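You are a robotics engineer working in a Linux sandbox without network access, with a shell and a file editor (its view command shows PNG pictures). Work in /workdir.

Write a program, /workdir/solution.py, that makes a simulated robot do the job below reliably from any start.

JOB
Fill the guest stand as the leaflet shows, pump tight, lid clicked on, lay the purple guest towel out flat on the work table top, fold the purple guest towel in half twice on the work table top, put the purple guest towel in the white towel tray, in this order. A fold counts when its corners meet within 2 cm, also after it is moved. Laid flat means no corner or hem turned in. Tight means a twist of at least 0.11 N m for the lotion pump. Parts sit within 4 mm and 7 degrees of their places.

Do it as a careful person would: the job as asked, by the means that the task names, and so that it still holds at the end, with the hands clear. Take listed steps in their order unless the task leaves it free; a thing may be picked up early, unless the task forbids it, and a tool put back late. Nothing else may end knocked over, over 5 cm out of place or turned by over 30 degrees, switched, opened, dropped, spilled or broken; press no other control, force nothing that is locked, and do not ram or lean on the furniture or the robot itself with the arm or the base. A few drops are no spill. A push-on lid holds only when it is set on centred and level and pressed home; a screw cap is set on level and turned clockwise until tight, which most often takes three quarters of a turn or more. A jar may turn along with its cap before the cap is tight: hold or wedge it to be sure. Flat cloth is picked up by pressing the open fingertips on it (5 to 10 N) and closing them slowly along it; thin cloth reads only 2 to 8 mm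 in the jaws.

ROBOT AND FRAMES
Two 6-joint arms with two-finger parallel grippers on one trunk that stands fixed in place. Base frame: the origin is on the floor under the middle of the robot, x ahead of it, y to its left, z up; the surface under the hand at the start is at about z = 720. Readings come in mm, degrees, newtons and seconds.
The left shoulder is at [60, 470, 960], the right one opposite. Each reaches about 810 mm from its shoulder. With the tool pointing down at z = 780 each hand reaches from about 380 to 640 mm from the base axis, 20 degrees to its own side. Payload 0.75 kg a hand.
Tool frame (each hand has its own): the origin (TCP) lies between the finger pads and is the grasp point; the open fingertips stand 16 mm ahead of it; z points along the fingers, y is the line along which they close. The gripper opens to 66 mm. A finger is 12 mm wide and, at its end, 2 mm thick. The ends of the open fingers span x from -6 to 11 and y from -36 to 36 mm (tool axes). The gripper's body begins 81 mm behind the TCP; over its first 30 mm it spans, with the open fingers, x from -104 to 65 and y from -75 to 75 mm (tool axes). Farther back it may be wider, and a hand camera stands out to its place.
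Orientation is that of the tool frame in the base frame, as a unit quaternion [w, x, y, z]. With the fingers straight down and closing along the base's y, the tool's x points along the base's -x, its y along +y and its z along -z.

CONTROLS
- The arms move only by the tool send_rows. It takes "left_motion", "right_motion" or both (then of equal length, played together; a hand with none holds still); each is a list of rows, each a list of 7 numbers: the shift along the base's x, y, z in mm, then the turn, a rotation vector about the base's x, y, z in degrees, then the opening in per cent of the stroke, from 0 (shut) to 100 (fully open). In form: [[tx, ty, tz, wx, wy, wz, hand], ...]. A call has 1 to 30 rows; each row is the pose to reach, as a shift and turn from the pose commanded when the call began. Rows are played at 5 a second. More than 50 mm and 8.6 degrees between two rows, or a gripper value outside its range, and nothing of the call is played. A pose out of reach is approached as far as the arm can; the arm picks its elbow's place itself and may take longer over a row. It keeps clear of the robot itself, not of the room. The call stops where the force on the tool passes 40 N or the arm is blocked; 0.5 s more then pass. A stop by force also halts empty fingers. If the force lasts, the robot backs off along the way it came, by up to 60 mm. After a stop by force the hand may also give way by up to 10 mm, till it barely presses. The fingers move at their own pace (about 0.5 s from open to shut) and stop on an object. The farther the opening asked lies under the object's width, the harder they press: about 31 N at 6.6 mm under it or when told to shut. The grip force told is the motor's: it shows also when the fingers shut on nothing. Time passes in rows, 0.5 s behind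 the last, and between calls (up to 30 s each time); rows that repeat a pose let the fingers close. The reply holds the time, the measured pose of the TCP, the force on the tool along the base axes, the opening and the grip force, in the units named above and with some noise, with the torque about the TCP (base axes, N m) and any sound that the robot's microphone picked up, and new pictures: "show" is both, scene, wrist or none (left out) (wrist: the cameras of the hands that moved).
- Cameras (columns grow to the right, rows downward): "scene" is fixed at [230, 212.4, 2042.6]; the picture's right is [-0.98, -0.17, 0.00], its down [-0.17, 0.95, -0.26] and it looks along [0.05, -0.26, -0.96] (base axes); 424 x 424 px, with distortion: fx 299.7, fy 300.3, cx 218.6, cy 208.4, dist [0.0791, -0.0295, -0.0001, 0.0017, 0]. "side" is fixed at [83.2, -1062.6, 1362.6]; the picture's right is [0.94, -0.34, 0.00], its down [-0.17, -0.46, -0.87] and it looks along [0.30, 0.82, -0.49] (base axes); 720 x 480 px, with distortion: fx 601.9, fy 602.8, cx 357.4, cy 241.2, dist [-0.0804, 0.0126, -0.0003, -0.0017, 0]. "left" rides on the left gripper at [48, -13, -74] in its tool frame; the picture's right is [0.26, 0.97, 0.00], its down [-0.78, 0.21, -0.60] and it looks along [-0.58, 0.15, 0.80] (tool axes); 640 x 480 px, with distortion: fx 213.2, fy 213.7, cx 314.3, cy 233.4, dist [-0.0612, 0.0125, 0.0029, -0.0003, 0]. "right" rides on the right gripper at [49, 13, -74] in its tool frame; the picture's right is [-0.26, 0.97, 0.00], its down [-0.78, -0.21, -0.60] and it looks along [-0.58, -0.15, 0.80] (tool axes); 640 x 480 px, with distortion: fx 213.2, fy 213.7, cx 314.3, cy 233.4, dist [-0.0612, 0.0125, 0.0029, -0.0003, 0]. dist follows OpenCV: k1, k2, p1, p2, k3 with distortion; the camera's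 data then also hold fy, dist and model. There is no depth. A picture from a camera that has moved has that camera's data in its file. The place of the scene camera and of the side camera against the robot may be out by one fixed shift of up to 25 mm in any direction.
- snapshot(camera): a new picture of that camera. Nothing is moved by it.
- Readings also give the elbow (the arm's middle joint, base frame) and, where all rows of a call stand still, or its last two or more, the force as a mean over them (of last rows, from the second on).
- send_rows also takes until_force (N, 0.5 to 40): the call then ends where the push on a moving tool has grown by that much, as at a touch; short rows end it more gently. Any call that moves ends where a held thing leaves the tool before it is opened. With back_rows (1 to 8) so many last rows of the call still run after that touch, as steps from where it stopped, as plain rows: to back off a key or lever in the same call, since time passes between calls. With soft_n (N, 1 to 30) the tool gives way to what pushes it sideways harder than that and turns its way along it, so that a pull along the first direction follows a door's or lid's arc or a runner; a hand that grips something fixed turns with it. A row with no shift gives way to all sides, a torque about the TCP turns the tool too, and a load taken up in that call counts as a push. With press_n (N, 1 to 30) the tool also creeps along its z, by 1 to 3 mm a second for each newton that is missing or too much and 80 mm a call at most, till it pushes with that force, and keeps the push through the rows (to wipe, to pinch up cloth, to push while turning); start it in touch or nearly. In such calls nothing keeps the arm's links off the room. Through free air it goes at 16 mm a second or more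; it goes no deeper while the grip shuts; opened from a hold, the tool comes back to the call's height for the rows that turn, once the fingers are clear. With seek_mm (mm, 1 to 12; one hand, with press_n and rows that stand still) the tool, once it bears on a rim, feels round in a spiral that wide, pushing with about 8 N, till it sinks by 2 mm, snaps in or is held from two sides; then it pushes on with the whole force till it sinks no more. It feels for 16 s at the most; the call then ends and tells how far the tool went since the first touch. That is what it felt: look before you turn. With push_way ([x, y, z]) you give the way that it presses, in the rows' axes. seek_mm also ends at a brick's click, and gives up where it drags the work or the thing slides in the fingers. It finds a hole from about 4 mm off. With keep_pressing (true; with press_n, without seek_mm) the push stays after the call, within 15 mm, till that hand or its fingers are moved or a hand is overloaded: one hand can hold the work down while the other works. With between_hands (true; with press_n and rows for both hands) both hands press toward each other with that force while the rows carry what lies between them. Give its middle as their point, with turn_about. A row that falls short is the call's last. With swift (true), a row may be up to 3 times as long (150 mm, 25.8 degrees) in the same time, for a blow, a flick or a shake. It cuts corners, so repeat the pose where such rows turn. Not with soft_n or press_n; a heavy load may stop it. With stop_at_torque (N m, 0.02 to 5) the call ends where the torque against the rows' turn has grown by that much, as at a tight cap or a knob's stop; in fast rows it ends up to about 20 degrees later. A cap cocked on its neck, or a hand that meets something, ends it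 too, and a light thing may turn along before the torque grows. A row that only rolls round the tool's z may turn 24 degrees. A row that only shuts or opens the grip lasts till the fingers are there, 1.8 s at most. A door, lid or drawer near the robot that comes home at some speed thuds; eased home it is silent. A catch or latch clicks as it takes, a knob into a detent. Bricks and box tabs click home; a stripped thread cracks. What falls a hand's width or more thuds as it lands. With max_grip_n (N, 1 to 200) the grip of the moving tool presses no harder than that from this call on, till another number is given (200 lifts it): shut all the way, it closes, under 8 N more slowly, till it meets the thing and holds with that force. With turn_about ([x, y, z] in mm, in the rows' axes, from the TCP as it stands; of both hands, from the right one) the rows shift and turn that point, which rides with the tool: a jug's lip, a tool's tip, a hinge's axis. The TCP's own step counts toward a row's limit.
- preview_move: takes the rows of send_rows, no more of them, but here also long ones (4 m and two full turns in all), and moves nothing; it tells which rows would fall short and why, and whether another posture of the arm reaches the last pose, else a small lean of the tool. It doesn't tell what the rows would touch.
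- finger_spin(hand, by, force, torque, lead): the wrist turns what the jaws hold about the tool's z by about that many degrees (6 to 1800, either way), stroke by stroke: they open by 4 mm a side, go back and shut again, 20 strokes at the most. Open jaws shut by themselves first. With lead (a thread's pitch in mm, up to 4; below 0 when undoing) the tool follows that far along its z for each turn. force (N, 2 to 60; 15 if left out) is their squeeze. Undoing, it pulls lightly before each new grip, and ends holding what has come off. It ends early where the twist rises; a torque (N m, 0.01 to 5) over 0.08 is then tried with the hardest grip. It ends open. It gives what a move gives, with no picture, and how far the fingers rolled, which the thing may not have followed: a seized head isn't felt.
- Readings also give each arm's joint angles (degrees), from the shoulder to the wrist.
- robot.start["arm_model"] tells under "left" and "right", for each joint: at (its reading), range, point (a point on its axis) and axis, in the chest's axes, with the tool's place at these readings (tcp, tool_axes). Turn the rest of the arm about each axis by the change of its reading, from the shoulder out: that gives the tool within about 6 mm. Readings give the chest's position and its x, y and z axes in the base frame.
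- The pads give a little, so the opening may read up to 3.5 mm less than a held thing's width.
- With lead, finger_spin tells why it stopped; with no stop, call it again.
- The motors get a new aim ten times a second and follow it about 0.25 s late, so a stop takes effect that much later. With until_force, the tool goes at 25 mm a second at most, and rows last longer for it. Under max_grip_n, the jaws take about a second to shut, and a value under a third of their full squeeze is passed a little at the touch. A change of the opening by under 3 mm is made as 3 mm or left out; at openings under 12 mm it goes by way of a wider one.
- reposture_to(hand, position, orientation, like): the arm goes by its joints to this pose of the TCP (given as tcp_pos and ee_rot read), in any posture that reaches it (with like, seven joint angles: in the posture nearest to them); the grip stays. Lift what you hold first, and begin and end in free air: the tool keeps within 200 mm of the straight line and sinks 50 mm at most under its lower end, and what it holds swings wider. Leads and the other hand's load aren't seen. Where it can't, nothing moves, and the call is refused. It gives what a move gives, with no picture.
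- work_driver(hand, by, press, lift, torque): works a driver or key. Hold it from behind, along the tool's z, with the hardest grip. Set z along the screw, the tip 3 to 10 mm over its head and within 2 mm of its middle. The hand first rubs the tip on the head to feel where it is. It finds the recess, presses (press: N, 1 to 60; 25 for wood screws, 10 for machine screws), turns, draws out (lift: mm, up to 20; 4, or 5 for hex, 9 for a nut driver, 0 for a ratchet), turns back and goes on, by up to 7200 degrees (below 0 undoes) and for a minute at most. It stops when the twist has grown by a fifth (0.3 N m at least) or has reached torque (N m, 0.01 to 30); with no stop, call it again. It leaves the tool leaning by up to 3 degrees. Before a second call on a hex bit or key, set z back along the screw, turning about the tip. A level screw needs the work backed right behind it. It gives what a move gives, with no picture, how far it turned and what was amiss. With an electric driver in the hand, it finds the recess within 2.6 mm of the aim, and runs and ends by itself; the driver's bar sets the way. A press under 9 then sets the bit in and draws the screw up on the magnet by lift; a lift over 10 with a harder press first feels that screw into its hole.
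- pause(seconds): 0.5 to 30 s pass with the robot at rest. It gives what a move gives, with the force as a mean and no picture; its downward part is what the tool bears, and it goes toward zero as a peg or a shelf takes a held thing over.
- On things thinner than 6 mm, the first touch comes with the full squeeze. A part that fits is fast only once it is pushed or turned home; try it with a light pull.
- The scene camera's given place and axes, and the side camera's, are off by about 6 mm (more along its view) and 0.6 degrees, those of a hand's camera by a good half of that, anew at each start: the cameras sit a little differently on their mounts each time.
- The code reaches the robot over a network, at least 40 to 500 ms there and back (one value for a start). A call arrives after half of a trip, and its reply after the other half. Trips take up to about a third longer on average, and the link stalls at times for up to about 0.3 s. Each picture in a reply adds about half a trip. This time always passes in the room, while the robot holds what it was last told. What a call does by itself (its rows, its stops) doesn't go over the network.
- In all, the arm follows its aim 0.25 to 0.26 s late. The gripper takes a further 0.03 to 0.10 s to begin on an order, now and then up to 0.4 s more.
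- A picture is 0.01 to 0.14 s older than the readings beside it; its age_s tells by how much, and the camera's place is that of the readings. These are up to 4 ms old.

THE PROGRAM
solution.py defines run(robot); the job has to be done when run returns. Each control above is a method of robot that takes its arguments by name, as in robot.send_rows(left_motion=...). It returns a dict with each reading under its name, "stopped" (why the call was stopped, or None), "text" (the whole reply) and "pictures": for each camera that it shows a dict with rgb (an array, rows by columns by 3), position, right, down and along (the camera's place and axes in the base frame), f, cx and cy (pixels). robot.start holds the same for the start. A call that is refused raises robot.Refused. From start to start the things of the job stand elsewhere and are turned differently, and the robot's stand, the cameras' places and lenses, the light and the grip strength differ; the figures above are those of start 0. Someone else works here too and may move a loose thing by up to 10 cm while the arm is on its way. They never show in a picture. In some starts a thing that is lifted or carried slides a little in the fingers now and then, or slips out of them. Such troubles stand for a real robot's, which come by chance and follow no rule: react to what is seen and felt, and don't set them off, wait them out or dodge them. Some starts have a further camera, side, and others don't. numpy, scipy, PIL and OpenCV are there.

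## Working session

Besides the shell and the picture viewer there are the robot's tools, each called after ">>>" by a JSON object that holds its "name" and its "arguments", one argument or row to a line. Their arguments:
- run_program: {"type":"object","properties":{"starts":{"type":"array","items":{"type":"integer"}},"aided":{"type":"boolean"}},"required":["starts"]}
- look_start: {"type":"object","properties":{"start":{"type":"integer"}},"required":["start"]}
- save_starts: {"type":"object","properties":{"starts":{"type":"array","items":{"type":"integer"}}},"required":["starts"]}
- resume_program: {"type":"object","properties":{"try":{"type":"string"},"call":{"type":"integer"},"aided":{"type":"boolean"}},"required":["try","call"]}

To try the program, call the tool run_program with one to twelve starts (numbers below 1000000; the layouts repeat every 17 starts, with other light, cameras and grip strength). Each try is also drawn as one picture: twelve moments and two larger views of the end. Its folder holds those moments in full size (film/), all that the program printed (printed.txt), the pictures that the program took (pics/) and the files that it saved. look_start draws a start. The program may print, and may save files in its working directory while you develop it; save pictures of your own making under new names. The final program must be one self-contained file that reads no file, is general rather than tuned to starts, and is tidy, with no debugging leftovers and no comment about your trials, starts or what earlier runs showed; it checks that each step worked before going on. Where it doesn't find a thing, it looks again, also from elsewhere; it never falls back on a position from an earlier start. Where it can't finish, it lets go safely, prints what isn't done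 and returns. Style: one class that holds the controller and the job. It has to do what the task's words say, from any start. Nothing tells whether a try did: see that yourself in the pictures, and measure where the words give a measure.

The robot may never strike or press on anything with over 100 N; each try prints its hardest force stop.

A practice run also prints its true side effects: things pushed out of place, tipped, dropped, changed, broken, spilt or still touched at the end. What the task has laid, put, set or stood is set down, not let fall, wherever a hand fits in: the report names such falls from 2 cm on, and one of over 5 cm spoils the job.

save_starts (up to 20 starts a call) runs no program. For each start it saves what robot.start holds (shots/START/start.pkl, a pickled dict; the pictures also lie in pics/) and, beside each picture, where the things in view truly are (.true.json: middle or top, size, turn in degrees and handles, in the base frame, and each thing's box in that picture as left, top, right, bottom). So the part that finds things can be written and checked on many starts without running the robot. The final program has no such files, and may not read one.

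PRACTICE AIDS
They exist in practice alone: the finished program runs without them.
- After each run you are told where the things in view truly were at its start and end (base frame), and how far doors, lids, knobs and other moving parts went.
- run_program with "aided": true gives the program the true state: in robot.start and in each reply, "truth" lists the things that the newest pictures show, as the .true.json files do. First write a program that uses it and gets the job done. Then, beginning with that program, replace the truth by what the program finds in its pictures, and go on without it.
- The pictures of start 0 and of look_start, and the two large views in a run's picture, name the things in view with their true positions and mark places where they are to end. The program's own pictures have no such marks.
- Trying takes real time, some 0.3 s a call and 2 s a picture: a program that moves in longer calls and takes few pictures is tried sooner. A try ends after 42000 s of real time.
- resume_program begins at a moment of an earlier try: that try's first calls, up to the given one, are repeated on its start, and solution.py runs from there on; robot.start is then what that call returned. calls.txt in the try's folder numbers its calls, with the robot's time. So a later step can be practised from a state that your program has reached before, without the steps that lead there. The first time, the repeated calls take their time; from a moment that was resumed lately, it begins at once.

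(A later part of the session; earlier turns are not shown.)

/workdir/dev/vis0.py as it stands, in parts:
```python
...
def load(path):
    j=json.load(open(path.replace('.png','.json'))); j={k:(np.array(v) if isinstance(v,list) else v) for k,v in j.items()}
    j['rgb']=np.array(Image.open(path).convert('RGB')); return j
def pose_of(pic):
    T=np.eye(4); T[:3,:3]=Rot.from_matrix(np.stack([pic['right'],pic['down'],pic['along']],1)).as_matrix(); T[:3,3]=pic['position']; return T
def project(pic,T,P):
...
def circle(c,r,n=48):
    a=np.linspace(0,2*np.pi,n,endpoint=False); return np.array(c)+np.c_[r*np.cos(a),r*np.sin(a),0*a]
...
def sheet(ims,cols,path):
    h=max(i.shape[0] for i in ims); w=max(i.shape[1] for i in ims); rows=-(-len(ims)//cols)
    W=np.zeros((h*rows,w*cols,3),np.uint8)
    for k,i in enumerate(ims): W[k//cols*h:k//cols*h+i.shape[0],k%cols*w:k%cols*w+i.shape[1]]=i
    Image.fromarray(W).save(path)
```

View /workdir/v/a.png

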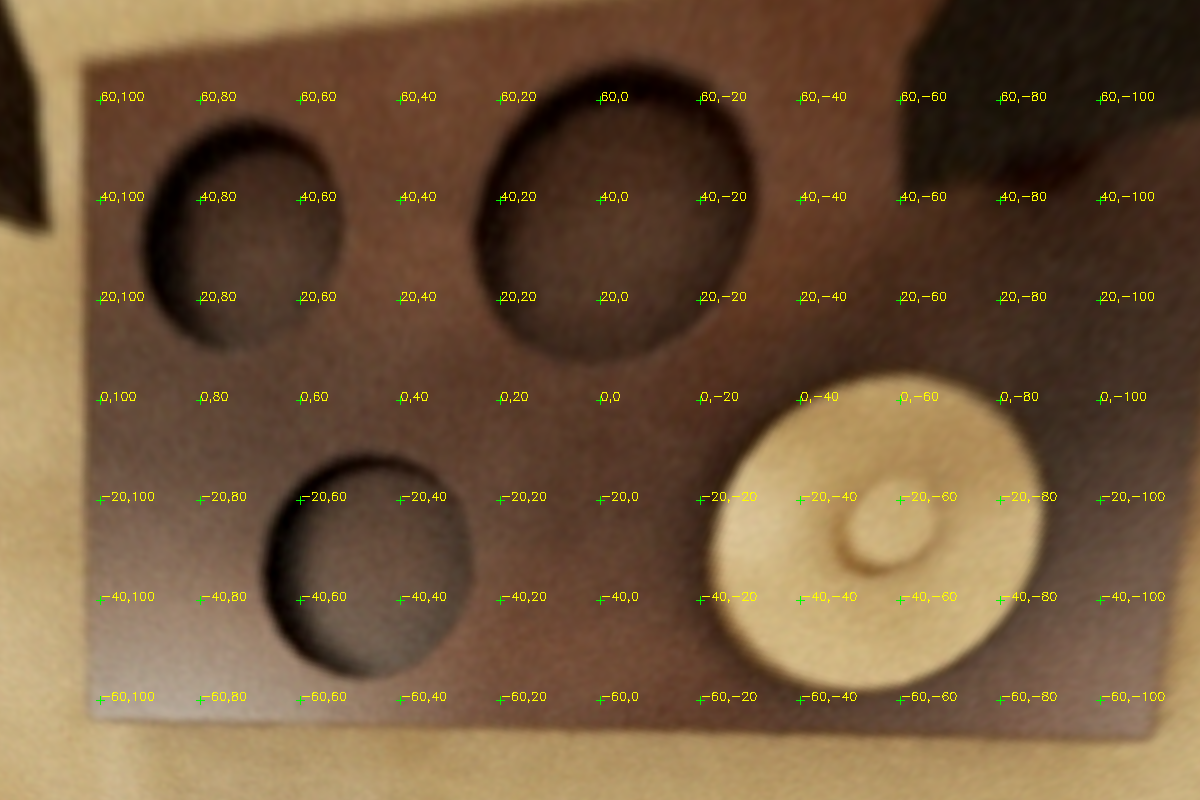

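```bash
cd /workdir/dev; cat > core.py <<'E'
import cv2
import numpy as np
from scipy.spatial.transform import Rotation


# ---------------------------------------------------------------- geometry

def unit(v):
    v = np.asarray(v, float)
    return v / np.maximum(np.linalg.norm(v, axis=-1, keepdims=True), 1e-9)


def turn(vector):
    """Rotation matrix of a rotation vector given in degrees."""
    return cv2.Rodrigues(np.radians(np.asarray(vector, float)))[0]


def turn_of(matrix):
    """Rotation vector, in degrees, of a rotation matrix."""
    return np.degrees(Rotation.from_matrix(matrix).as_rotvec())


def frame(position=(0, 0, 0), axes=None):
    pose = np.eye(4)
    pose[:3, 3] = position
    if axes is not None:
        pose[:3, :3] = axes
    return pose


def inverse(pose):
    return frame(-pose[:3, :3].T @ pose[:3, 3], pose[:3, :3].T)


def apply(pose, points):
    return np.asarray(points, float) @ pose[:3, :3].T + pose[:3, 3]


def nudged(pose, change):
    """The pose shifted by change[:3] and turned about its own origin by change[3:]."""
    return frame(pose[:3, 3] + change[:3], turn(change[3:6]) @ pose[:3, :3])


def offset(pose, base):
    """The change for which nudged(base, change) is pose."""
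    return np.r_[pose[:3, 3] - base[:3, 3], turn_of(pose[:3, :3] @ base[:3, :3].T)]


def wrap(angle, period=360.0):
    return (angle + period / 2) % period - period / 2


def ring(centre, radius, count=40):
    """A level circle as short chords, counterclockwise: an array of count x 2 x 3."""
    a = np.linspace(0, 2 * np.pi, count, endpoint=False)[:, None] + [0, 0.01]
    return np.asarray(centre, float) + radius * np.stack([np.cos(a), np.sin(a), 0 * a], -1)


def stroke(start, end, count):
    """A straight line as short chords, like ring."""
    s = ((np.arange(count) + 0.5) / count)[:, None] + [0, 0.002]
    return np.asarray(start, float) + s[..., None] * (np.asarray(end, float) - start)


# ---------------------------------------------------------------- cameras

def camera_pose(pic):
    axes = np.stack([pic['right'], pic['down'], pic['along']], 1)
    return frame(pic['position'], Rotation.from_matrix(axes).as_matrix())


def project(pic, cam, points):
    q = (np.asarray(points, float) - cam[:3, 3]) @ cam[:3, :3]
    depth = np.maximum(q[..., 2], 1e-3)
    x, y = np.clip(q[..., 0] / depth, -4, 4), np.clip(q[..., 1] / depth, -4, 4)
    k1, k2, p1, p2, k3 = pic.get('dist', np.zeros(5))
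    r2 = np.minimum(x * x + y * y, 4.0)
    g = 1 + r2 * (k1 + r2 * (k2 + r2 * k3))
    u = x * g + 2 * p1 * x * y + p2 * (r2 + 2 * x * x)
    v = y * g + p1 * (r2 + 2 * y * y) + 2 * p2 * x * y
    return np.stack([pic['cx'] + pic['f'] * u, pic['cy'] + pic.get('fy', pic['f']) * v], -1)


def rays(pic, cam, pixels):
    lens = np.array([[pic['f'], 0, pic['cx']], [0, pic.get('fy', pic['f']), pic['cy']], [0, 0, 1.0]])
    flat = cv2.undistortPointsIter(np.asarray(pixels, float).reshape(-1, 1, 2), lens,
                                   np.asarray(pic.get('dist', np.zeros(5)), float), None, None,
                                   (cv2.TERM_CRITERIA_COUNT, 12, 0)).reshape(-1, 2)
    return np.c_[flat, np.ones(len(flat))] @ cam[:3, :3].T


def on_level(pic, cam, pixels, z):
    d = rays(pic, cam, pixels)
    return cam[:3, 3] + d * ((z - cam[2, 3]) / np.minimum(d[:, 2], -1e-3))[:, None]


def sample(image, pixels, border=cv2.BORDER_REPLICATE):
    grid = np.asarray(pixels, np.float32)
    flat = grid.reshape(-1, 2)
    padded = np.zeros((-(-len(flat) // 512) * 512, 2), np.float32)
    padded[:len(flat)] = flat
    out = cv2.remap(image, padded.reshape(-1, 512, 2), None, cv2.INTER_LINEAR, borderMode=border)
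    return out.reshape((-1,) + image.shape[2:])[:len(flat)].reshape(grid.shape[:-1] + image.shape[2:])


def lab_image(rgb):
    return cv2.cvtColor(cv2.GaussianBlur(rgb.astype(np.float32) / 255, (0, 0), 0.6), cv2.COLOR_RGB2Lab)


# ---------------------------------------------------------------- fitting outlines to edges

def normals_of(chords):
    """Unit normals of projected chords; they point out of a ring that is seen from above."""
    along = unit(chords[:, 1] - chords[:, 0])
    return np.c_[-along[:, 1], along[:, 0]]


def edges_near(lab, chords, contrast, reach):
    """The three best edges across each chord: offsets along the normal, strengths, steps in lightness.

    contrast is, per chord, the expected change of (L, a, b) along the normal; zero takes any change."""
    normal = normals_of(chords)
    steps = np.arange(-reach - 1.5, reach + 1.51, 0.5)
    line = chords[:, None, 0] + steps[None, :, None] * normal[:, None]
    side = normal[:, None, ::-1] * [1, -1]
    profile = sum(sample(lab, line + k * side) for k in (-1, 0, 1)) / 3
    slope = (profile[:, 2:] - profile[:, :-2])
    free = ~contrast.any(axis=1)
    score = np.where(free[:, None], np.linalg.norm(slope, axis=2), (slope * contrast[:, None]).sum(2))
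    before, here, after = score[:, :-2], score[:, 1:-1], score[:, 2:]
    peaks = np.where((here >= before) & (here > after), here, 0)
    best = np.argsort(-peaks, axis=1)[:, :3]
    rows = np.arange(len(chords))[:, None]
    fine = 0.5 * (before - after)[rows, best] / np.minimum((before - 2 * here + after)[rows, best], -1e-6)
    return steps[2:-2][best] + 0.5 * np.clip(fine, -1, 1), peaks[rows, best], slope[:, 1:-1, 0][rows, best]


def fit_edges(lab, outline, usable, start, spread, reaches, weak=1.2):
    """Adjust the numbers x until the chords outline(x), in pixels, lie on the picture's edges.

    usable(x, chords) gives which chords can be seen and their contrasts; spread is how far x is
    expected to lie from start (deviations or a covariance). Returns x, its covariance, and per
    chord whether it was seen and how far from an edge it ended."""
    x = start = np.asarray(start, float)
    spread = np.asarray(spread, float)
    prior = np.zeros((len(x) + 1,) * 2)
    prior[:-1, :-1] = np.diag(spread ** -2.0) if spread.ndim == 1 else np.linalg.inv(spread)
    prior[-1, -1] = 0.25 ** -2
    bloom, h, w = 0.0, lab.shape[0], lab.shape[1]
    for reach in reaches:
        chords = outline(x)
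        seen, contrast = usable(x, chords)
        seen = seen & (np.abs(chords[:, 0] - [w / 2, h / 2]) < [w / 2 - 4, h / 2 - 4]).all(1)
        miss = np.full(len(chords), np.inf)
        if seen.sum() < 5:
            return x, np.linalg.inv(prior)[:-1, :-1], seen, miss
        chords = chords[seen]
        normal = normals_of(chords)
        found, strength, step = edges_near(lab, chords, contrast[seen], reach)
        worth = np.clip((strength - weak) / (3 * weak), 0, 1) * np.sqrt(strength.clip(0) / strength[:, :1].clip(1e-6))
        glare = -np.tanh(step / 6)
        slopes = np.stack([((outline(x + 0.05 * e)[seen, 0] - chords[:, 0]) * normal).sum(1) / 0.05
                           for e in np.eye(len(x))], 1)
        rows, change = np.arange(len(chords)), np.r_[np.zeros(len(x)), bloom]
        for scale in np.geomspace(max(reach * 0.5, 0.7), max(reach * 0.16, 0.45), 6):
            error = found - (slopes @ change[:-1])[:, None] - glare * change[-1]
            weights = worth / (1 + (error / scale) ** 2) ** 2
            pick = weights.argmax(1)
            weight = weights[rows, pick] / (1.6 * scale) ** 2
            jac = np.c_[slopes, glare[rows, pick]]
            info = jac.T @ (jac * weight[:, None]) + prior
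            change = np.linalg.solve(info, jac.T @ (weight * found[rows, pick]) - prior @ np.r_[x - start, 0])
        x, bloom = x + change[:-1], change[-1]
        miss[seen] = np.where(worth[rows, pick] > 0, np.abs(error[rows, pick]), np.inf)
    return x, np.linalg.inv(info)[:-1, :-1], seen, miss
E
cat > dv.py <<'E'
from core import *
import pickle, json, glob
from PIL import Image
from vis0 import sheet
def tool_T(r,h):
    q=r[h+'_ee_rot']; return frame(r[h+'_tcp_pos'],Rotation.from_quat([*q[1:],q[0]]).as_matrix())
def show(pic,items,s=2,crop=None,gamma=1):
    im=pic['rgb'] if gamma==1 else (255*(pic['rgb']/255.)**gamma).astype(np.uint8)
    im=cv2.resize(im,None,fx=s,fy=s,interpolation=cv2.INTER_CUBIC)
    for uv,col in items:
        for u in np.asarray(uv).reshape(-1,2):
            if abs(u).max()<3000: cv2.circle(im,tuple(np.round(((u+.5)*s-.5)*16).astype(int)),14,col,-1,cv2.LINE_AA,4)
    if crop is not None:
        c=np.clip(np.array(crop),0,None).astype(int)*s; im=im[c[1]:c[3],c[0]:c[2]]
    return im
def marks(ch,seen,miss): return [(ch[seen&(miss<1),0],(0,255,0)),(ch[seen&~(miss<1),0],(255,0,0))]
np.set_printoptions(suppress=True,linewidth=200,precision=2)
E
cat > t6.py <<'E'
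from dv import *
# finger model: A tip corner (+x), B tip corner (-x), C far point on the -x inner edge, D far point on the +x outer edge
G=np.array([10,12.5, 0,13.5, -9.5, 21,13, 2.])  # Ax,Az,Bx,Bz,Cx(z=-55),Dx,Dy(z=-30), Ay
def fingers(G,op):
    out=[]
    for s in(-1,1):
        m=lambda p:np.array([p[0],s*(op/2+p[1]),p[2]])
        A,B,C,A2,D=m((G[0],0,G[1])),m((G[2],0,G[3])),m((G[4],0,-55)),m((G[0],G[7],G[1])),m((G[5],G[6],-30))
        for a,b,n in((A2+(D-A2)*.04,A2+(D-A2)*.8,30),(A+(B-A)*.12,A+(B-A)*.88,8),(B+(C-B)*.03,B+(C-B)*.8,30)):
            out.append(stroke(a,b,n) if s<0 else stroke(b,a,n))
    return np.concatenate(out)
views=[]
for s in range(17):
    st=pickle.load(open(f'../shots/{s}/start.pkl','rb'))
    for h in('left','right'): views.append((s,h,[st]))
for s in(0,3,6,7):
    L=pickle.load(open(f'../runs/003_start{s}/log.pkl','rb')); R=[r for r in L if 'right' in r['pictures']]
    views[2*s+1][2].extend([R[1],R[2],R[5]])
D=[]
for s,h,rs in views:
    M=inverse(tool_T(rs[0],h))@camera_pose(rs[0]['pictures'][h])
    D.append([(r['pictures'][h],lab_image(r['pictures'][h]['rgb']),r[h+'_opening'],M) for r in rs])
def us(x,ch): return np.ones(len(ch),bool),np.tile([-1.,0,0],(len(ch),1))
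X=np.zeros((len(D),6))
for it in range(6):
    H=np.zeros((8,8));g=np.zeros(8); fr=[]
    for i,d in enumerate(D):
        for k,(p,lab,op,M) in enumerate(d):
            F=fingers(G,op)
            if k==0:
                X[i],cov,seen,miss=fit_edges(lab,lambda x:project(p,nudged(M,x),F),us,np.zeros(6),[3]*3+[.4]*3,[24,14,8,4,2]); fr.append((miss<1).mean())
            if (miss<1).mean()<.5 and it>1: continue
            x0=np.r_[X[i],G]
            x,cov,se,mi=fit_edges(lab,lambda x:project(p,nudged(M,x),fingers(x[6:],op)),us,np.r_[np.zeros(6) if k==0 and it>1 else X[i],G],([3]*3+[.4]*3 if k==0 else [.1]*3+[.05]*3)+[3]*8,[20,12,6,3,2] if k==0 and it>1 else [6,3,2])
            I=np.linalg.inv(cov[6:,6:]); H+=I-np.eye(8)/9*.999; g+=I@(x[6:]-G)
    G=G+np.linalg.solve(H,g); print(it,G,np.round(fr,1).tolist())
print(X[0::2].mean(0),X[0::2].std(0));print(X[1::2].mean(0),X[1::2].std(0))
ims=[]
for i in (1,7,15,2,12,20):
    p,lab,op,M=D[i][0]; ims.append(show(p,[(project(p,nudged(M,X[i]),fingers(G,op))[:,0],(0,255,0))],crop=(150,130,500,330),gamma=.6))
sheet(ims,2,'../v/a.png')
E
time python3 t6.py
```

```text
0 [ 10.04  11.53   1.59  11.35 -10.19  24.33  -4.32   5.35] [0.4, 0.2, 0.4, 0.4, 0.4, 0.3, 0.3, 0.3, 0.3, 0.5, 0.5, 0.3, 0.5, 0.3, 0.3, 0.2, 0.2, 0.5, 0.3, 0.5, 0.4, 0.3, 0.4, 0.3, 0.4, 0.4, 0.3, 0.4, 0.4, 0.4, 0.4, 0.4, 0.4, 0.4]
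1 [10.01 10.57  2.85 11.16 -9.59 24.33 -3.49  4.16] [0.5, 0.3, 0.4, 0.5, 0.4, 0.4, 0.4, 0.3, 0.5, 0.7, 0.6, 0.3, 0.4, 0.3, 0.5, 0.3, 0.4, 0.6, 0.3, 0.5, 0.5, 0.4, 0.3, 0.3, 0.5, 0.4, 0.4, 0.4, 0.5, 0.6, 0.4, 0.5, 0.5, 0.5]
2 [  8.63   4.6    0.26   4.78 -11.22  23.53  -7.96   1.98] [0.5, 0.3, 0.5, 0.5, 0.3, 0.4, 0.4, 0.4, 0.8, 0.5, 0.7, 0.3, 0.5, 0.3, 0.6, 0.3, 0.4, 0.6, 0.4, 0.5, 0.5, 0.5, 0.4, 0.3, 0.6, 0.4, 0.4, 0.4, 0.6, 0.5, 0.4, 0.5, 0.6, 0.5]
3 [ 9.24  3.11  1.4   3.32 -9.89 24.52 -8.77 -0.5 ] [0.6, 0.4, 0.3, 0.7, 0.2, 0.6, 0.3, 0.3, 0.8, 0.6, 0.4, 0.5, 0.3, 0.3, 0.3, 0.3, 0.2, 0.5, 0.3, 0.3, 0.6, 0.4, 0.3, 0.7, 0.4, 0.5, 0.4, 0.5, 0.4, 0.5, 0.4, 0.7, 0.7, 0.7]
4 [10.57  3.19  1.89  3.74 -8.84 24.92 -9.   -1.05] [0.6, 0.4, 0.6, 0.3, 0.2, 0.4, 0.3, 0.4, 0.4, 0.4, 0.2, 0.6, 0.6, 0.5, 0.3, 0.3, 0.2, 0.4, 0.4, 0.6, 0.6, 0.6, 0.4, 0.4, 0.4, 0.6, 0.5, 0.4, 0.6, 0.6, 0.3, 0.3, 0.6, 0.4]
5 [  9.38   5.62   0.45   6.1  -11.14  22.92  -9.61  -0.9 ] [0.6, 0.3, 0.6, 0.6, 0.3, 0.5, 0.2, 0.4, 0.6, 0.5, 0.3, 0.6, 0.6, 0.4, 0.5, 0.3, 0.2, 0.7, 0.4, 0.6, 0.6, 0.7, 0.5, 0.5, 0.3, 0.6, 0.5, 0.3, 0.6, 0.5, 0.3, 0.4, 0.6, 0.6]
[ 1.52  0.07 -4.5   0.42 -0.16 -0.15] [3.09 1.59 3.37 0.27 0.12 0.17]
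[ 0.78 -1.04 -4.35 -0.38 -0.24  0.1 ] [1.91 1.44 3.8  0.19 0.09 0.13]
real	0m4.815s
user	0m4.632s
sys	0m0.358s
```

View /workdir/v/a.png

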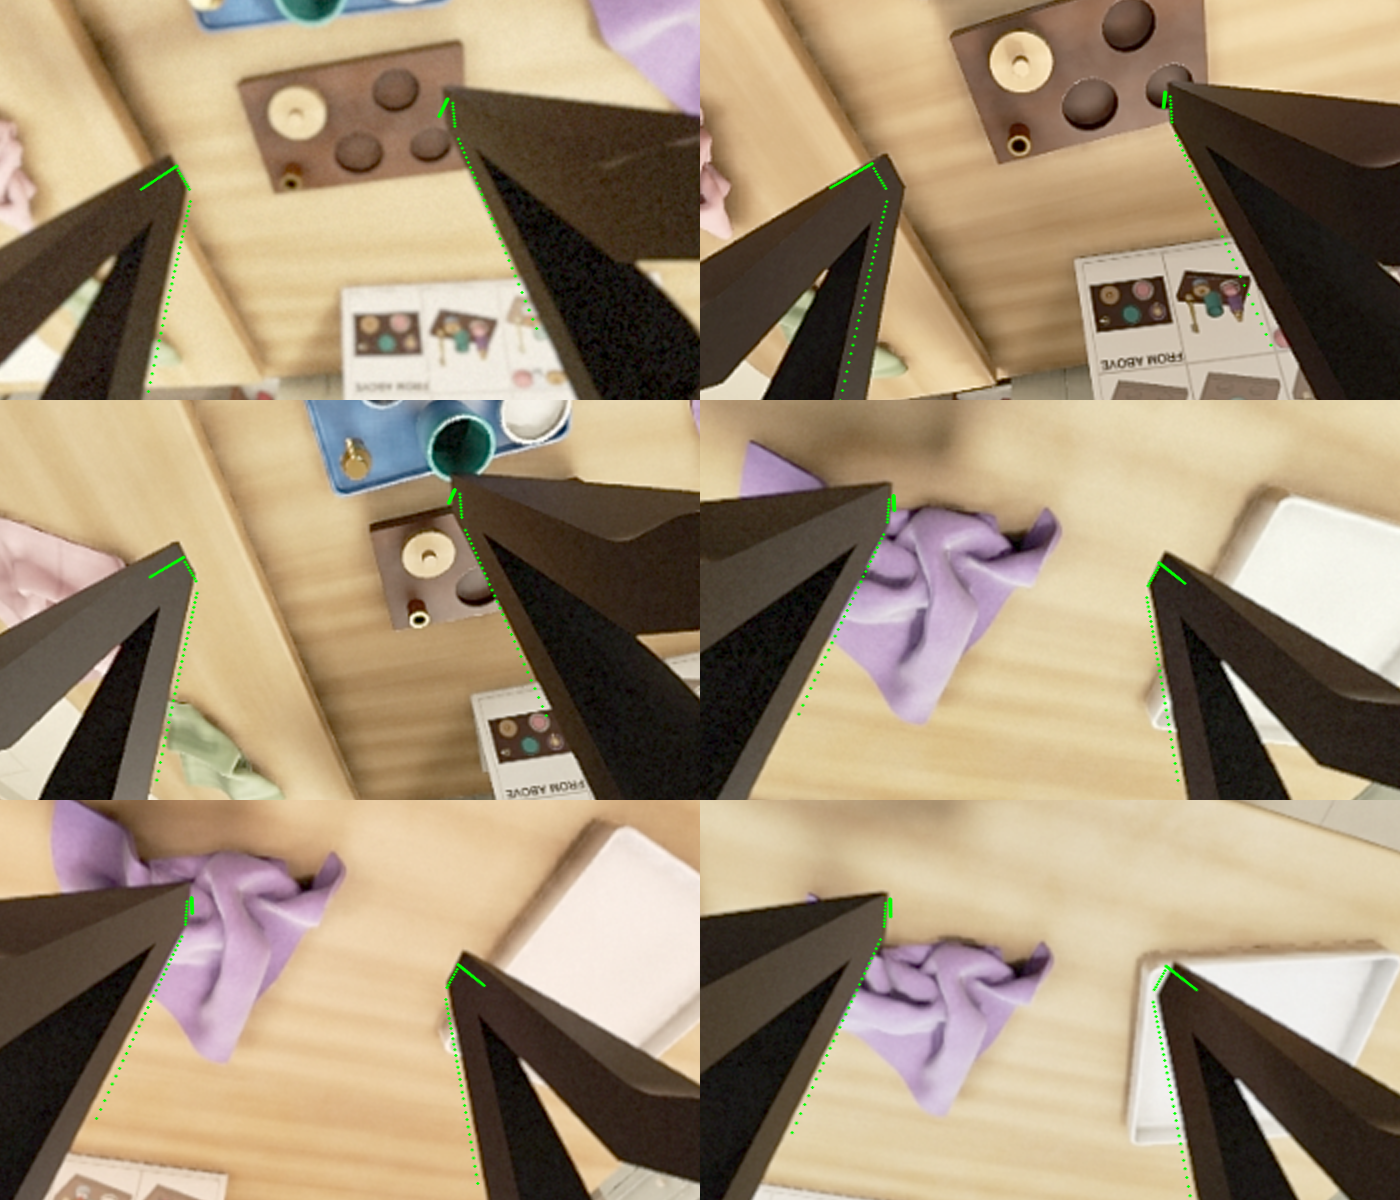

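```bash
cd /workdir/dev; sed -i 's/for a,b,n in((A2+(D-A2)\*.04,A2+(D-A2)\*.8,30)/for a,b,n in((A2+(D-A2)*.8,A2+(D-A2)*.04,30)/; s/21,13, 2.\]/19,17, 1.5]/' t6.py; python3 t6.py
```

```text
0 [ 10.07  12.5    0.08  12.62 -10.16  19.51  16.49   1.5 ] [0.8, 0.7, 0.8, 0.8, 0.7, 0.7, 0.6, 0.7, 0.8, 0.8, 0.8, 0.8, 0.8, 0.8, 0.7, 0.7, 0.7, 0.8, 0.7, 0.7, 0.8, 0.8, 0.7, 0.6, 0.8, 0.8, 0.8, 0.8, 0.8, 0.8, 0.6, 0.8, 0.8, 0.8]
1 [ 10.36  12.11   0.66  12.27 -11.55  19.8   16.77   1.51] [0.7, 0.7, 0.7, 0.7, 0.7, 0.7, 0.7, 0.7, 0.8, 0.9, 0.9, 0.8, 0.8, 0.9, 0.7, 0.7, 0.8, 0.8, 0.7, 0.7, 0.8, 0.7, 0.7, 0.6, 0.8, 0.8, 0.7, 0.8, 0.8, 0.8, 0.7, 0.9, 0.7, 0.8]
2 [ 10.63  11.84   1.1   11.96 -11.85  19.95  17.3    1.6 ] [0.8, 0.7, 0.8, 0.8, 0.8, 0.7, 0.7, 0.8, 0.9, 1.0, 0.9, 0.9, 0.8, 0.9, 0.7, 0.6, 0.8, 0.8, 0.7, 0.8, 0.8, 0.8, 0.7, 0.7, 0.8, 0.8, 0.7, 0.7, 0.8, 0.8, 0.7, 0.8, 0.8, 0.8]
3 [ 10.99  11.61   1.44  11.71 -11.59  20.16  17.49   1.52] [0.8, 0.7, 0.8, 0.8, 0.8, 0.8, 0.8, 0.8, 0.9, 0.9, 0.8, 0.9, 0.8, 0.8, 0.8, 0.7, 0.8, 0.8, 0.7, 0.8, 0.8, 0.8, 0.7, 0.7, 0.8, 0.8, 0.8, 0.8, 0.8, 0.8, 0.8, 0.8, 0.8, 0.8]
4 [ 11.29  11.42   1.77  11.52 -11.2   20.43  17.49   1.57] [0.8, 0.8, 0.8, 0.8, 0.8, 0.8, 0.8, 0.8, 0.9, 0.9, 0.8, 0.8, 0.8, 0.9, 0.8, 0.7, 0.8, 0.8, 0.7, 0.8, 0.8, 0.8, 0.7, 0.7, 0.8, 0.8, 0.8, 0.8, 0.8, 0.8, 0.8, 0.9, 0.8, 0.8]
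5 [ 11.62  11.25   2.1   11.34 -10.85  20.71  17.47   1.56] [0.8, 0.8, 0.8, 0.8, 0.8, 0.8, 0.8, 0.8, 0.9, 0.9, 0.8, 0.9, 0.8, 0.9, 0.8, 0.7, 0.8, 0.8, 0.7, 0.8, 0.8, 0.8, 0.7, 0.7, 0.8, 0.8, 0.8, 0.8, 0.8, 0.8, 0.8, 0.9, 0.8, 0.8]
[ 3.85  1.19 -2.27  0.23 -0.24  0.26] [2.12 2.07 2.9  0.23 0.2  0.36]
[ 1.62 -1.51 -1.19 -0.28 -0.23 -0.11] [2.16 1.69 1.67 0.17 0.21 0.32]
```

View /workdir/v/a.png

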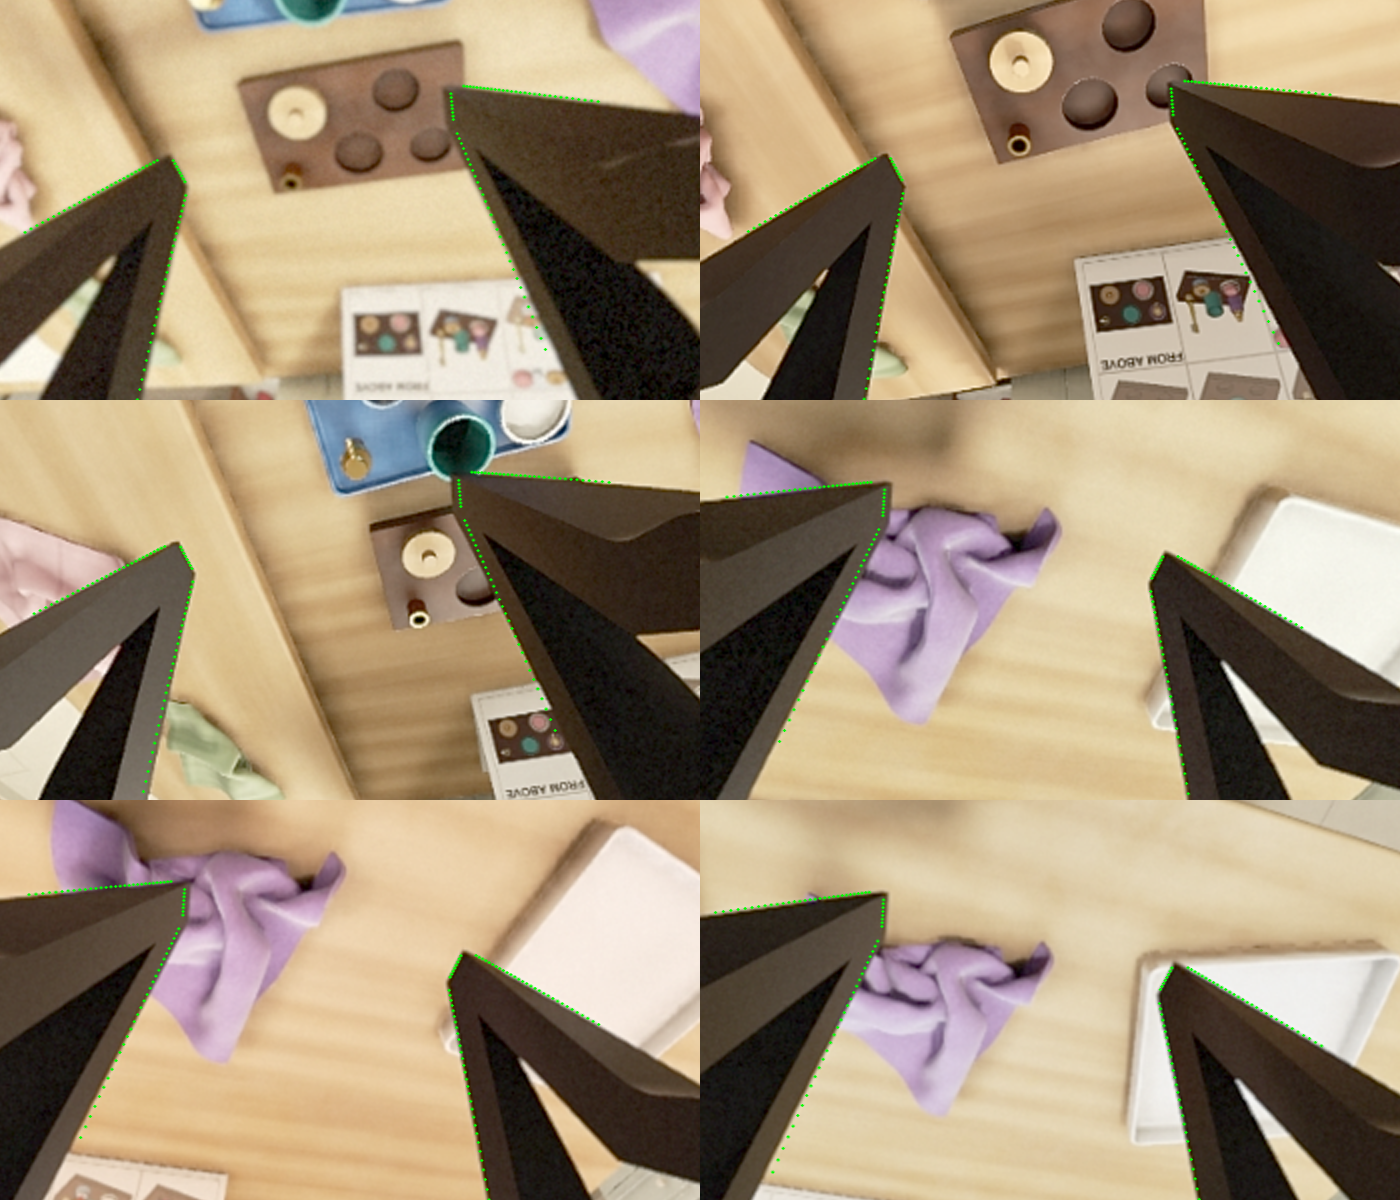

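```bash
cd /workdir/dev; cat >> dv.py <<'E'
def bundle(views,outline,G,Gs,X,Xs,reaches,usable=None,verbose=True):
    """views: list of (group index, lab, data); outline(G,x,data)->(chords px, contrast, seen)"""
    G0=G.copy(); nG=len(G); nx=X.shape[1]; n=nG+X.size
    for reach in reaches:
        H=np.diag(np.r_[np.asarray(Gs,float)**-2,np.tile(np.asarray(Xs,float)**-2,len(X))]); g=-H@np.r_[G-G0,X.ravel()]; E=[]
        for i,lab,d in views:
            ch,con,seen=outline(G,X[i],d); h,w=lab.shape[:2]
            seen=seen&(np.abs(ch[:,0]-[w/2,h/2])<[w/2-4,h/2-4]).all(1)
            if seen.sum()<5: continue
            c=ch[seen]; N=normals_of(c); f,s,st=edges_near(lab,c,con[seen],reach)
            sc=max(.3,reach*.3); W=np.clip((s-1.2)/3.6,0,1)*np.sqrt(s.clip(0)/s[:,:1].clip(1e-6))/(1+(f/sc)**2)**2; k=W.argmax(1); r=np.arange(len(c)); W=W[r,k]/sc**2/2; f=f[r,k]
            z=np.r_[G,X[i]]
            J=np.stack([((outline((z+.02*e)[:nG],(z+.02*e)[nG:],d)[0][seen,0]-c[:,0])*N).sum(1)/.02 for e in np.eye(len(z))],1)
            idx=np.r_[np.arange(nG),nG+i*nx+np.arange(nx)]
            H[np.ix_(idx,idx)]+=J.T@(J*W[:,None]); g[idx]+=J.T@(W*f); E.append(np.abs(f[W>0]))
        dz=np.linalg.solve(H,g); G=G+dz[:nG]; X=X+dz[nG:].reshape(X.shape); E=np.concatenate(E)
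        if verbose: print(reach,'med %.2f in %.2f'%(np.median(E),(E<1).mean()),G)
    return G,X,np.sqrt(np.diag(np.linalg.inv(H)))[:nG]
E
cat > t6.py <<'E'
from dv import *
G=np.array([10,0,12.5, 0,0,13.5, -9.5,0, 19,17, 1.5,0.])
def fingers(G,op):
    out=[]
    for s in(-1,1):
        m=lambda p:np.array([p[0],s*(op/2+p[1]),p[2]])
        A,B,C,A2,D=m(G[0:3]),m(G[3:6]),m((G[6],G[7],-55)),m((G[0],G[10],G[2])),m((G[8],G[9],-30))
        for a,b,n in((A2+(D-A2)*.8,A2+(D-A2)*.04,30),(A+(B-A)*.12,A+(B-A)*.88,8),(B+(C-B)*.03,B+(C-B)*.8,30)):
            out.append(stroke(a,b,n) if s<0 else stroke(b,a,n))
    return np.concatenate(out)
views=[]
for s in range(17):
    st=pickle.load(open(f'../shots/{s}/start.pkl','rb'))
    for h in('left','right'): views.append((s,h,[st]))
for s in(0,3,6,7):
    L=pickle.load(open(f'../runs/003_start{s}/log.pkl','rb')); R=[r for r in L if 'right' in r['pictures']]
    views[2*s+1][2].extend([R[1],R[2],R[3],R[5]])
V=[];X=np.zeros((34,6))
def us(x,ch): return np.ones(len(ch),bool),np.tile([-1.,0,0],(len(ch),1))
for i,(s,h,rs) in enumerate(views):
    M=inverse(tool_T(rs[0],h))@camera_pose(rs[0]['pictures'][h])
    for r in rs: V.append((i,lab_image(r['pictures'][h]['rgb']),(r['pictures'][h],r[h+'_opening'],M)))
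    p=rs[0]['pictures'][h]; F=fingers(G,66)
    X[i]=fit_edges(lab_image(p['rgb']),lambda x:project(p,nudged(M,x),F),us,np.zeros(6),[3]*3+[.4]*3,[24,14,8])[0]
def ol(G,x,d):
    ch=project(d[0],nudged(d[2],x),fingers(G,d[1])); return ch,np.tile([-1.,0,0],(len(ch),1)),np.ones(len(ch),bool)
G,X,sd=bundle(V,ol,G,[10]*12,X,[2.2]*3+[.25]*3,[12,10,8,6,4,3,2,2,1.5,1.5]); print(sd)
print(X[0::2].mean(0),X[0::2].std(0));print(X[1::2].mean(0),X[1::2].std(0))
ims=[]
for k in (1,3,11,2,22,30):
    i,lab,d=V[k]; ims.append(show(d[0],[(ol(G,X[i],d)[0][:,0],(0,255,0))],crop=(150,130,500,330),gamma=.6))
sheet(ims,2,'../v/a.png')
E
python3 t6.py
```

```text
12 med 0.48 in 0.69 [  9.09  -0.64  12.87  -0.88  -0.24  14.01 -17.1    2.74  17.72  20.22   1.87   0.  ]
10 med 0.40 in 0.76 [  8.91  -0.42  13.41  -0.85  -0.19  14.   -21.54   4.65  17.53  21.04   1.95   0.  ]
8 med 0.28 in 0.86 [  8.7   -0.18  14.07  -0.95  -0.09  14.28 -24.5    6.03  17.46  21.36   1.99   0.  ]
6 med 0.19 in 0.93 [  8.58  -0.02  14.5   -1.02  -0.04  14.48 -25.97   6.76  17.45  21.48   1.98   0.  ]
4 med 0.14 in 0.97 [  8.54   0.04  14.7   -1.06  -0.01  14.58 -26.33   6.94  17.46  21.46   1.95   0.  ]
3 med 0.12 in 0.98 [  8.52   0.07  14.77  -1.06  -0.    14.59 -26.42   6.98  17.47  21.43   1.96   0.  ]
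2 med 0.11 in 0.99 [  8.52   0.08  14.78  -1.05  -0.01  14.57 -26.44   6.99  17.47  21.4    1.96   0.  ]
2 med 0.10 in 0.99 [  8.51   0.09  14.8   -1.05  -0.01  14.56 -26.45   7.    17.48  21.39   1.97   0.  ]
1.5 med 0.09 in 0.99 [  8.52   0.09  14.8   -1.04  -0.01  14.53 -26.46   7.    17.49  21.37   1.97   0.  ]
1.5 med 0.09 in 0.99 [  8.51   0.09  14.79  -1.04  -0.01  14.53 -26.45   7.    17.49  21.36   1.98   0.  ]
[ 0.39  0.06  0.42  0.39  0.03  0.4   0.42  0.07  0.39  0.23  0.16 10.  ]
[ 1.3  -0.37 -0.82 -0.13 -0.05 -0.01] [2.37 2.13 3.57 0.11 0.18 0.23]
[-1.24 -0.36  0.79  0.02  0.05  0.04] [2.31 1.83 2.04 0.2  0.21 0.17]
```

```bash
cd /workdir/dev; cat >> t6.py <<'E'
from scipy.optimize import least_squares
p,op,M=[v for v in V if v[0]==7][0][2]; M=nudged(M,X[7])
def tri(obs):
    s=least_squares(lambda q:np.concatenate([project(p,M,[q[0],sg*(o/2+q[1]),q[2]])-uv for sg,o,uv in obs]),[20,10,-50]); print(s.x,np.abs(s.fun).max().round(1))
tri([(1,26,(602,304)),(-1,26,(77,377))])
tri([(1,66,(612,303)),(-1,66,(73,377)),(1,26,(442,329)),(-1,26,(163,366))])
tri([(1,66,(487,214)),(-1,66,(157,283)),(1,26,(383,234)),(-1,26,(225,269))])
tri([(1,26,(523,199)),(-1,26,(125,283))])
tri([(1,26,(606,283)),(-1,26,(65,350))])
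tri([(1,66,(512,400)),(-1,66,(200,427)),(-1,26,(263,423))])
tri([(1,26,(640,335)),(-1,26,(25,446))])
pickle.dump({(s,h):X[i] for i,(s,h,_) in enumerate(views)},open('mount.pkl','wb'))
E
python3 t6.py | tail -7
```

```text
[ 18.67  27.69 -60.76] 0.3
[ 18.88   8.5  -60.79] 1.0
[ 17.42   7.12 -38.07] 7.0
[ 19.64  34.97 -38.44] 0.8
[ 22.07  27.83 -59.26] 9.9
[-22.19   9.12 -60.35] 1.2
[ 25.63  19.52 -68.02] 28.2
```

```bash
cd /workdir/dev; cat >> core.py <<'E'


# ---------------------------------------------------------------- the fingers as the hand's camera sees them

# Points of one finger as (tool x, distance out from its gripping face, tool z).
FINGER_EDGES = [((15.7, 17.5, -21.0), (8.9, 2.8, 13.0), 30), ((7.4, 0.1, 14.8), (0.1, 0, 14.5), 8),
                ((-1.8, 0.2, 12.4), (-21.4, 5.6, -41.1), 30)]
FINGER_HULLS = [
    [(8.5, 0, 14.8), (8.5, 2, 14.8), (-1, 0, 14.6), (-26.5, 7, -55), (-22, 9, -62), (19.6, 26, -41), (19, 6, -41)],
    [(x, y, z) for y in (6, 28) for x, z in ((19, -41), (25, -48), (27, -54), (25, -59), (19, -68), (-15, -68))]]


def on_finger(points, side, opening):
    return (np.asarray(points, float) + [0, opening / 2, 0]) * [1, side, 1]


def finger_edges(opening):
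    return np.concatenate([stroke(*on_finger([a, b][::-side], side, opening), count)
                           for side in (-1, 1) for a, b, count in FINGER_EDGES])


def finger_mask(pic, mount, opening, margin=4):
    """Where the fingers hide the room, for a camera at mount in the tool frame."""
    mask = np.zeros(pic['rgb'].shape[:2], np.uint8)
    blend = np.linspace(0, 1, 7)[:, None, None, None]
    for side in (-1, 1):
        for hull in FINGER_HULLS:
            corners = on_finger(hull, side, opening)
            pixels = project(pic, mount, blend * corners[:, None] + (1 - blend) * corners[None]).reshape(-1, 2)
            cv2.fillConvexPoly(mask, cv2.convexHull(np.round(pixels).astype(np.int32)), 1)
    return cv2.dilate(mask, np.ones((2 * margin + 1,) * 2, np.uint8))
E
cat > t7.py <<'E'
from dv import *
mount=pickle.load(open('mount.pkl','rb'))
def stand(G,cam):
    z=24; out=[];con=[]
    C=np.array([(66,-105,z),(66,105,z),(-66,105,z),(-66,-105,z)],float); seen=[]
    for k in range(4):
        a,b=C[k],C[(k+1)%4]; n=40 if k%2==0 else 26; o=np.cross(unit(b-a),[0,0,1])
        out.append(stroke(a,b,n)); hid=(cam-a)@o<0; con+=[[1,0,0] if hid else [-1,0,0]]*n; seen+=[hid or (cam-a)@o>25]*n
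    for k in range(3):
        out.append(ring((G[3*k],G[3*k+1],z),G[3*k+2],40)); con+=[[1,0,0]]*40; seen+=[True]*40
    out.append(ring((G[9],G[10],G[11]),G[12],20)); con+=[[1,0,0]]*20; seen+=[True]*20
    out.append(ring((-32,-52,G[13]),26,40)); con+=[[-1,0,0]]*40; seen+=[True]*40
    return np.concatenate(out),np.array(con,float),np.array(seen)
def ol(G,x,d):
    p,cam0,S,mask=d[:4]; cam=nudged(cam0,x); P,con,seen=stand(G,cam0[:3,3]-S)
    ch=project(p,cam,P+S); lid=P[-40:,0]+S; o=lid-(S+[-32,-52,0]); seen[-40:]&=((cam0[:3,3]-lid)[:,:2]*o[:,:2]).sum(1)<0
    return ch,con,seen&(sample(mask,ch[:,0])==0)
if __name__=='__main__':
  G=np.array([-33,47,21, 30,72,22, 30,0,27, 40,-80,50,7, 36.])
  V=[];X=[]
  for s in(0,3,6,7):
    L=pickle.load(open(f'../runs/003_start{s}/log.pkl','rb')); R=[r for r in L if 'right' in r['pictures']]
    S=np.array([t['centre'] for t in L[1]['truth'] if t['name']=='guest stand'][0])*[1,1,0]+[0,0,720]
    M=nudged(inverse(tool_T(R[0],'right'))@camera_pose(R[0]['pictures']['right']),mount[s,'right'])
    for r in R[:-1]:
        p=r['pictures']['right']; lab=lab_image(p['rgb']); d=(p,tool_T(r,'right')@M,S,finger_mask(p,M,r['right_opening']),s,r,M)
        best=None
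        for x0 in [np.zeros(6)]+([X[-1]] if X else []):
            x,cov,seen,miss=fit_edges(lab,lambda x:ol(G,x,d)[0],lambda x,ch:ol(G,x,d)[2:0:-1],x0,[10]*3+[3]*3,[30,20,12,8,5,3])
            if best is None or (miss<1.5).sum()>best[0]: best=((miss<1.5).sum(),x)
        V.append((len(V),lab,d)); X.append(best[1])
  X=np.array(X)
  G,X,sd=bundle(V,ol,G,[10]*14,X,[20]*3+[5]*3,[10,8,6,4,3,2,1.5,1.5]); print(sd)
  pickle.dump((G,X,[v[2] for v in V]),open('stand.pkl','wb'))
  ims=[]
  for k in (8,13,16,23,50,61,92,130):
    i,lab,d=V[k]; ch,con,seen=ol(G,X[i],d); im=show(d[0],[(ch[seen,0],(0,255,0))],s=2); m=cv2.resize(d[3],None,fx=2,fy=2); im[(m>0)&(cv2.erode(m,np.ones((3,3)))==0)]=(255,0,0); ims.append(im[:600,250:1000])
  sheet(ims,3,'../v/a.png')
E
time python3 t7.py
```

```text
10 med 0.42 in 0.67 [-33.55  42.31  22.15  30.69  70.2   21.6   28.54  -2.99  25.88  39.62 -79.98  47.94   7.36  36.28]
8 med 0.17 in 0.91 [-33.63  42.02  22.36  30.64  70.08  21.6   28.49  -3.05  25.93  38.2  -77.43  48.83   6.99  36.23]
6 med 0.15 in 0.93 [-33.66  42.01  22.37  30.6   70.09  21.6   28.48  -3.03  25.94  36.49 -74.63  49.94   6.43  36.19]
4 med 0.13 in 0.97 [-33.68  42.03  22.36  30.57  70.1   21.6   28.47  -3.02  25.95  36.23 -74.24  50.     6.57  36.16]
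3 med 0.13 in 0.98 [-33.7   42.04  22.35  30.56  70.11  21.6   28.47  -3.01  25.95  36.15 -74.11  50.03   6.63  36.15]
2 med 0.12 in 0.98 [-33.72  42.04  22.35  30.54  70.12  21.6   28.47  -3.    25.95  36.14 -74.06  50.01   6.65  36.14]
1.5 med 0.12 in 0.98 [-33.73  42.05  22.34  30.52  70.12  21.6   28.47  -2.99  25.96  36.14 -74.03  50.     6.67  36.13]
1.5 med 0.12 in 0.98 [-33.73  42.05  22.34  30.52  70.13  21.6   28.47  -2.98  25.96  36.14 -74.    50.     6.67  36.13]
[0.02 0.03 0.01 0.03 0.03 0.01 0.02 0.03 0.01 0.07 0.06 0.1  0.02 0.04]
real	0m21.118s
user	0m21.484s
sys	0m0.916s
```

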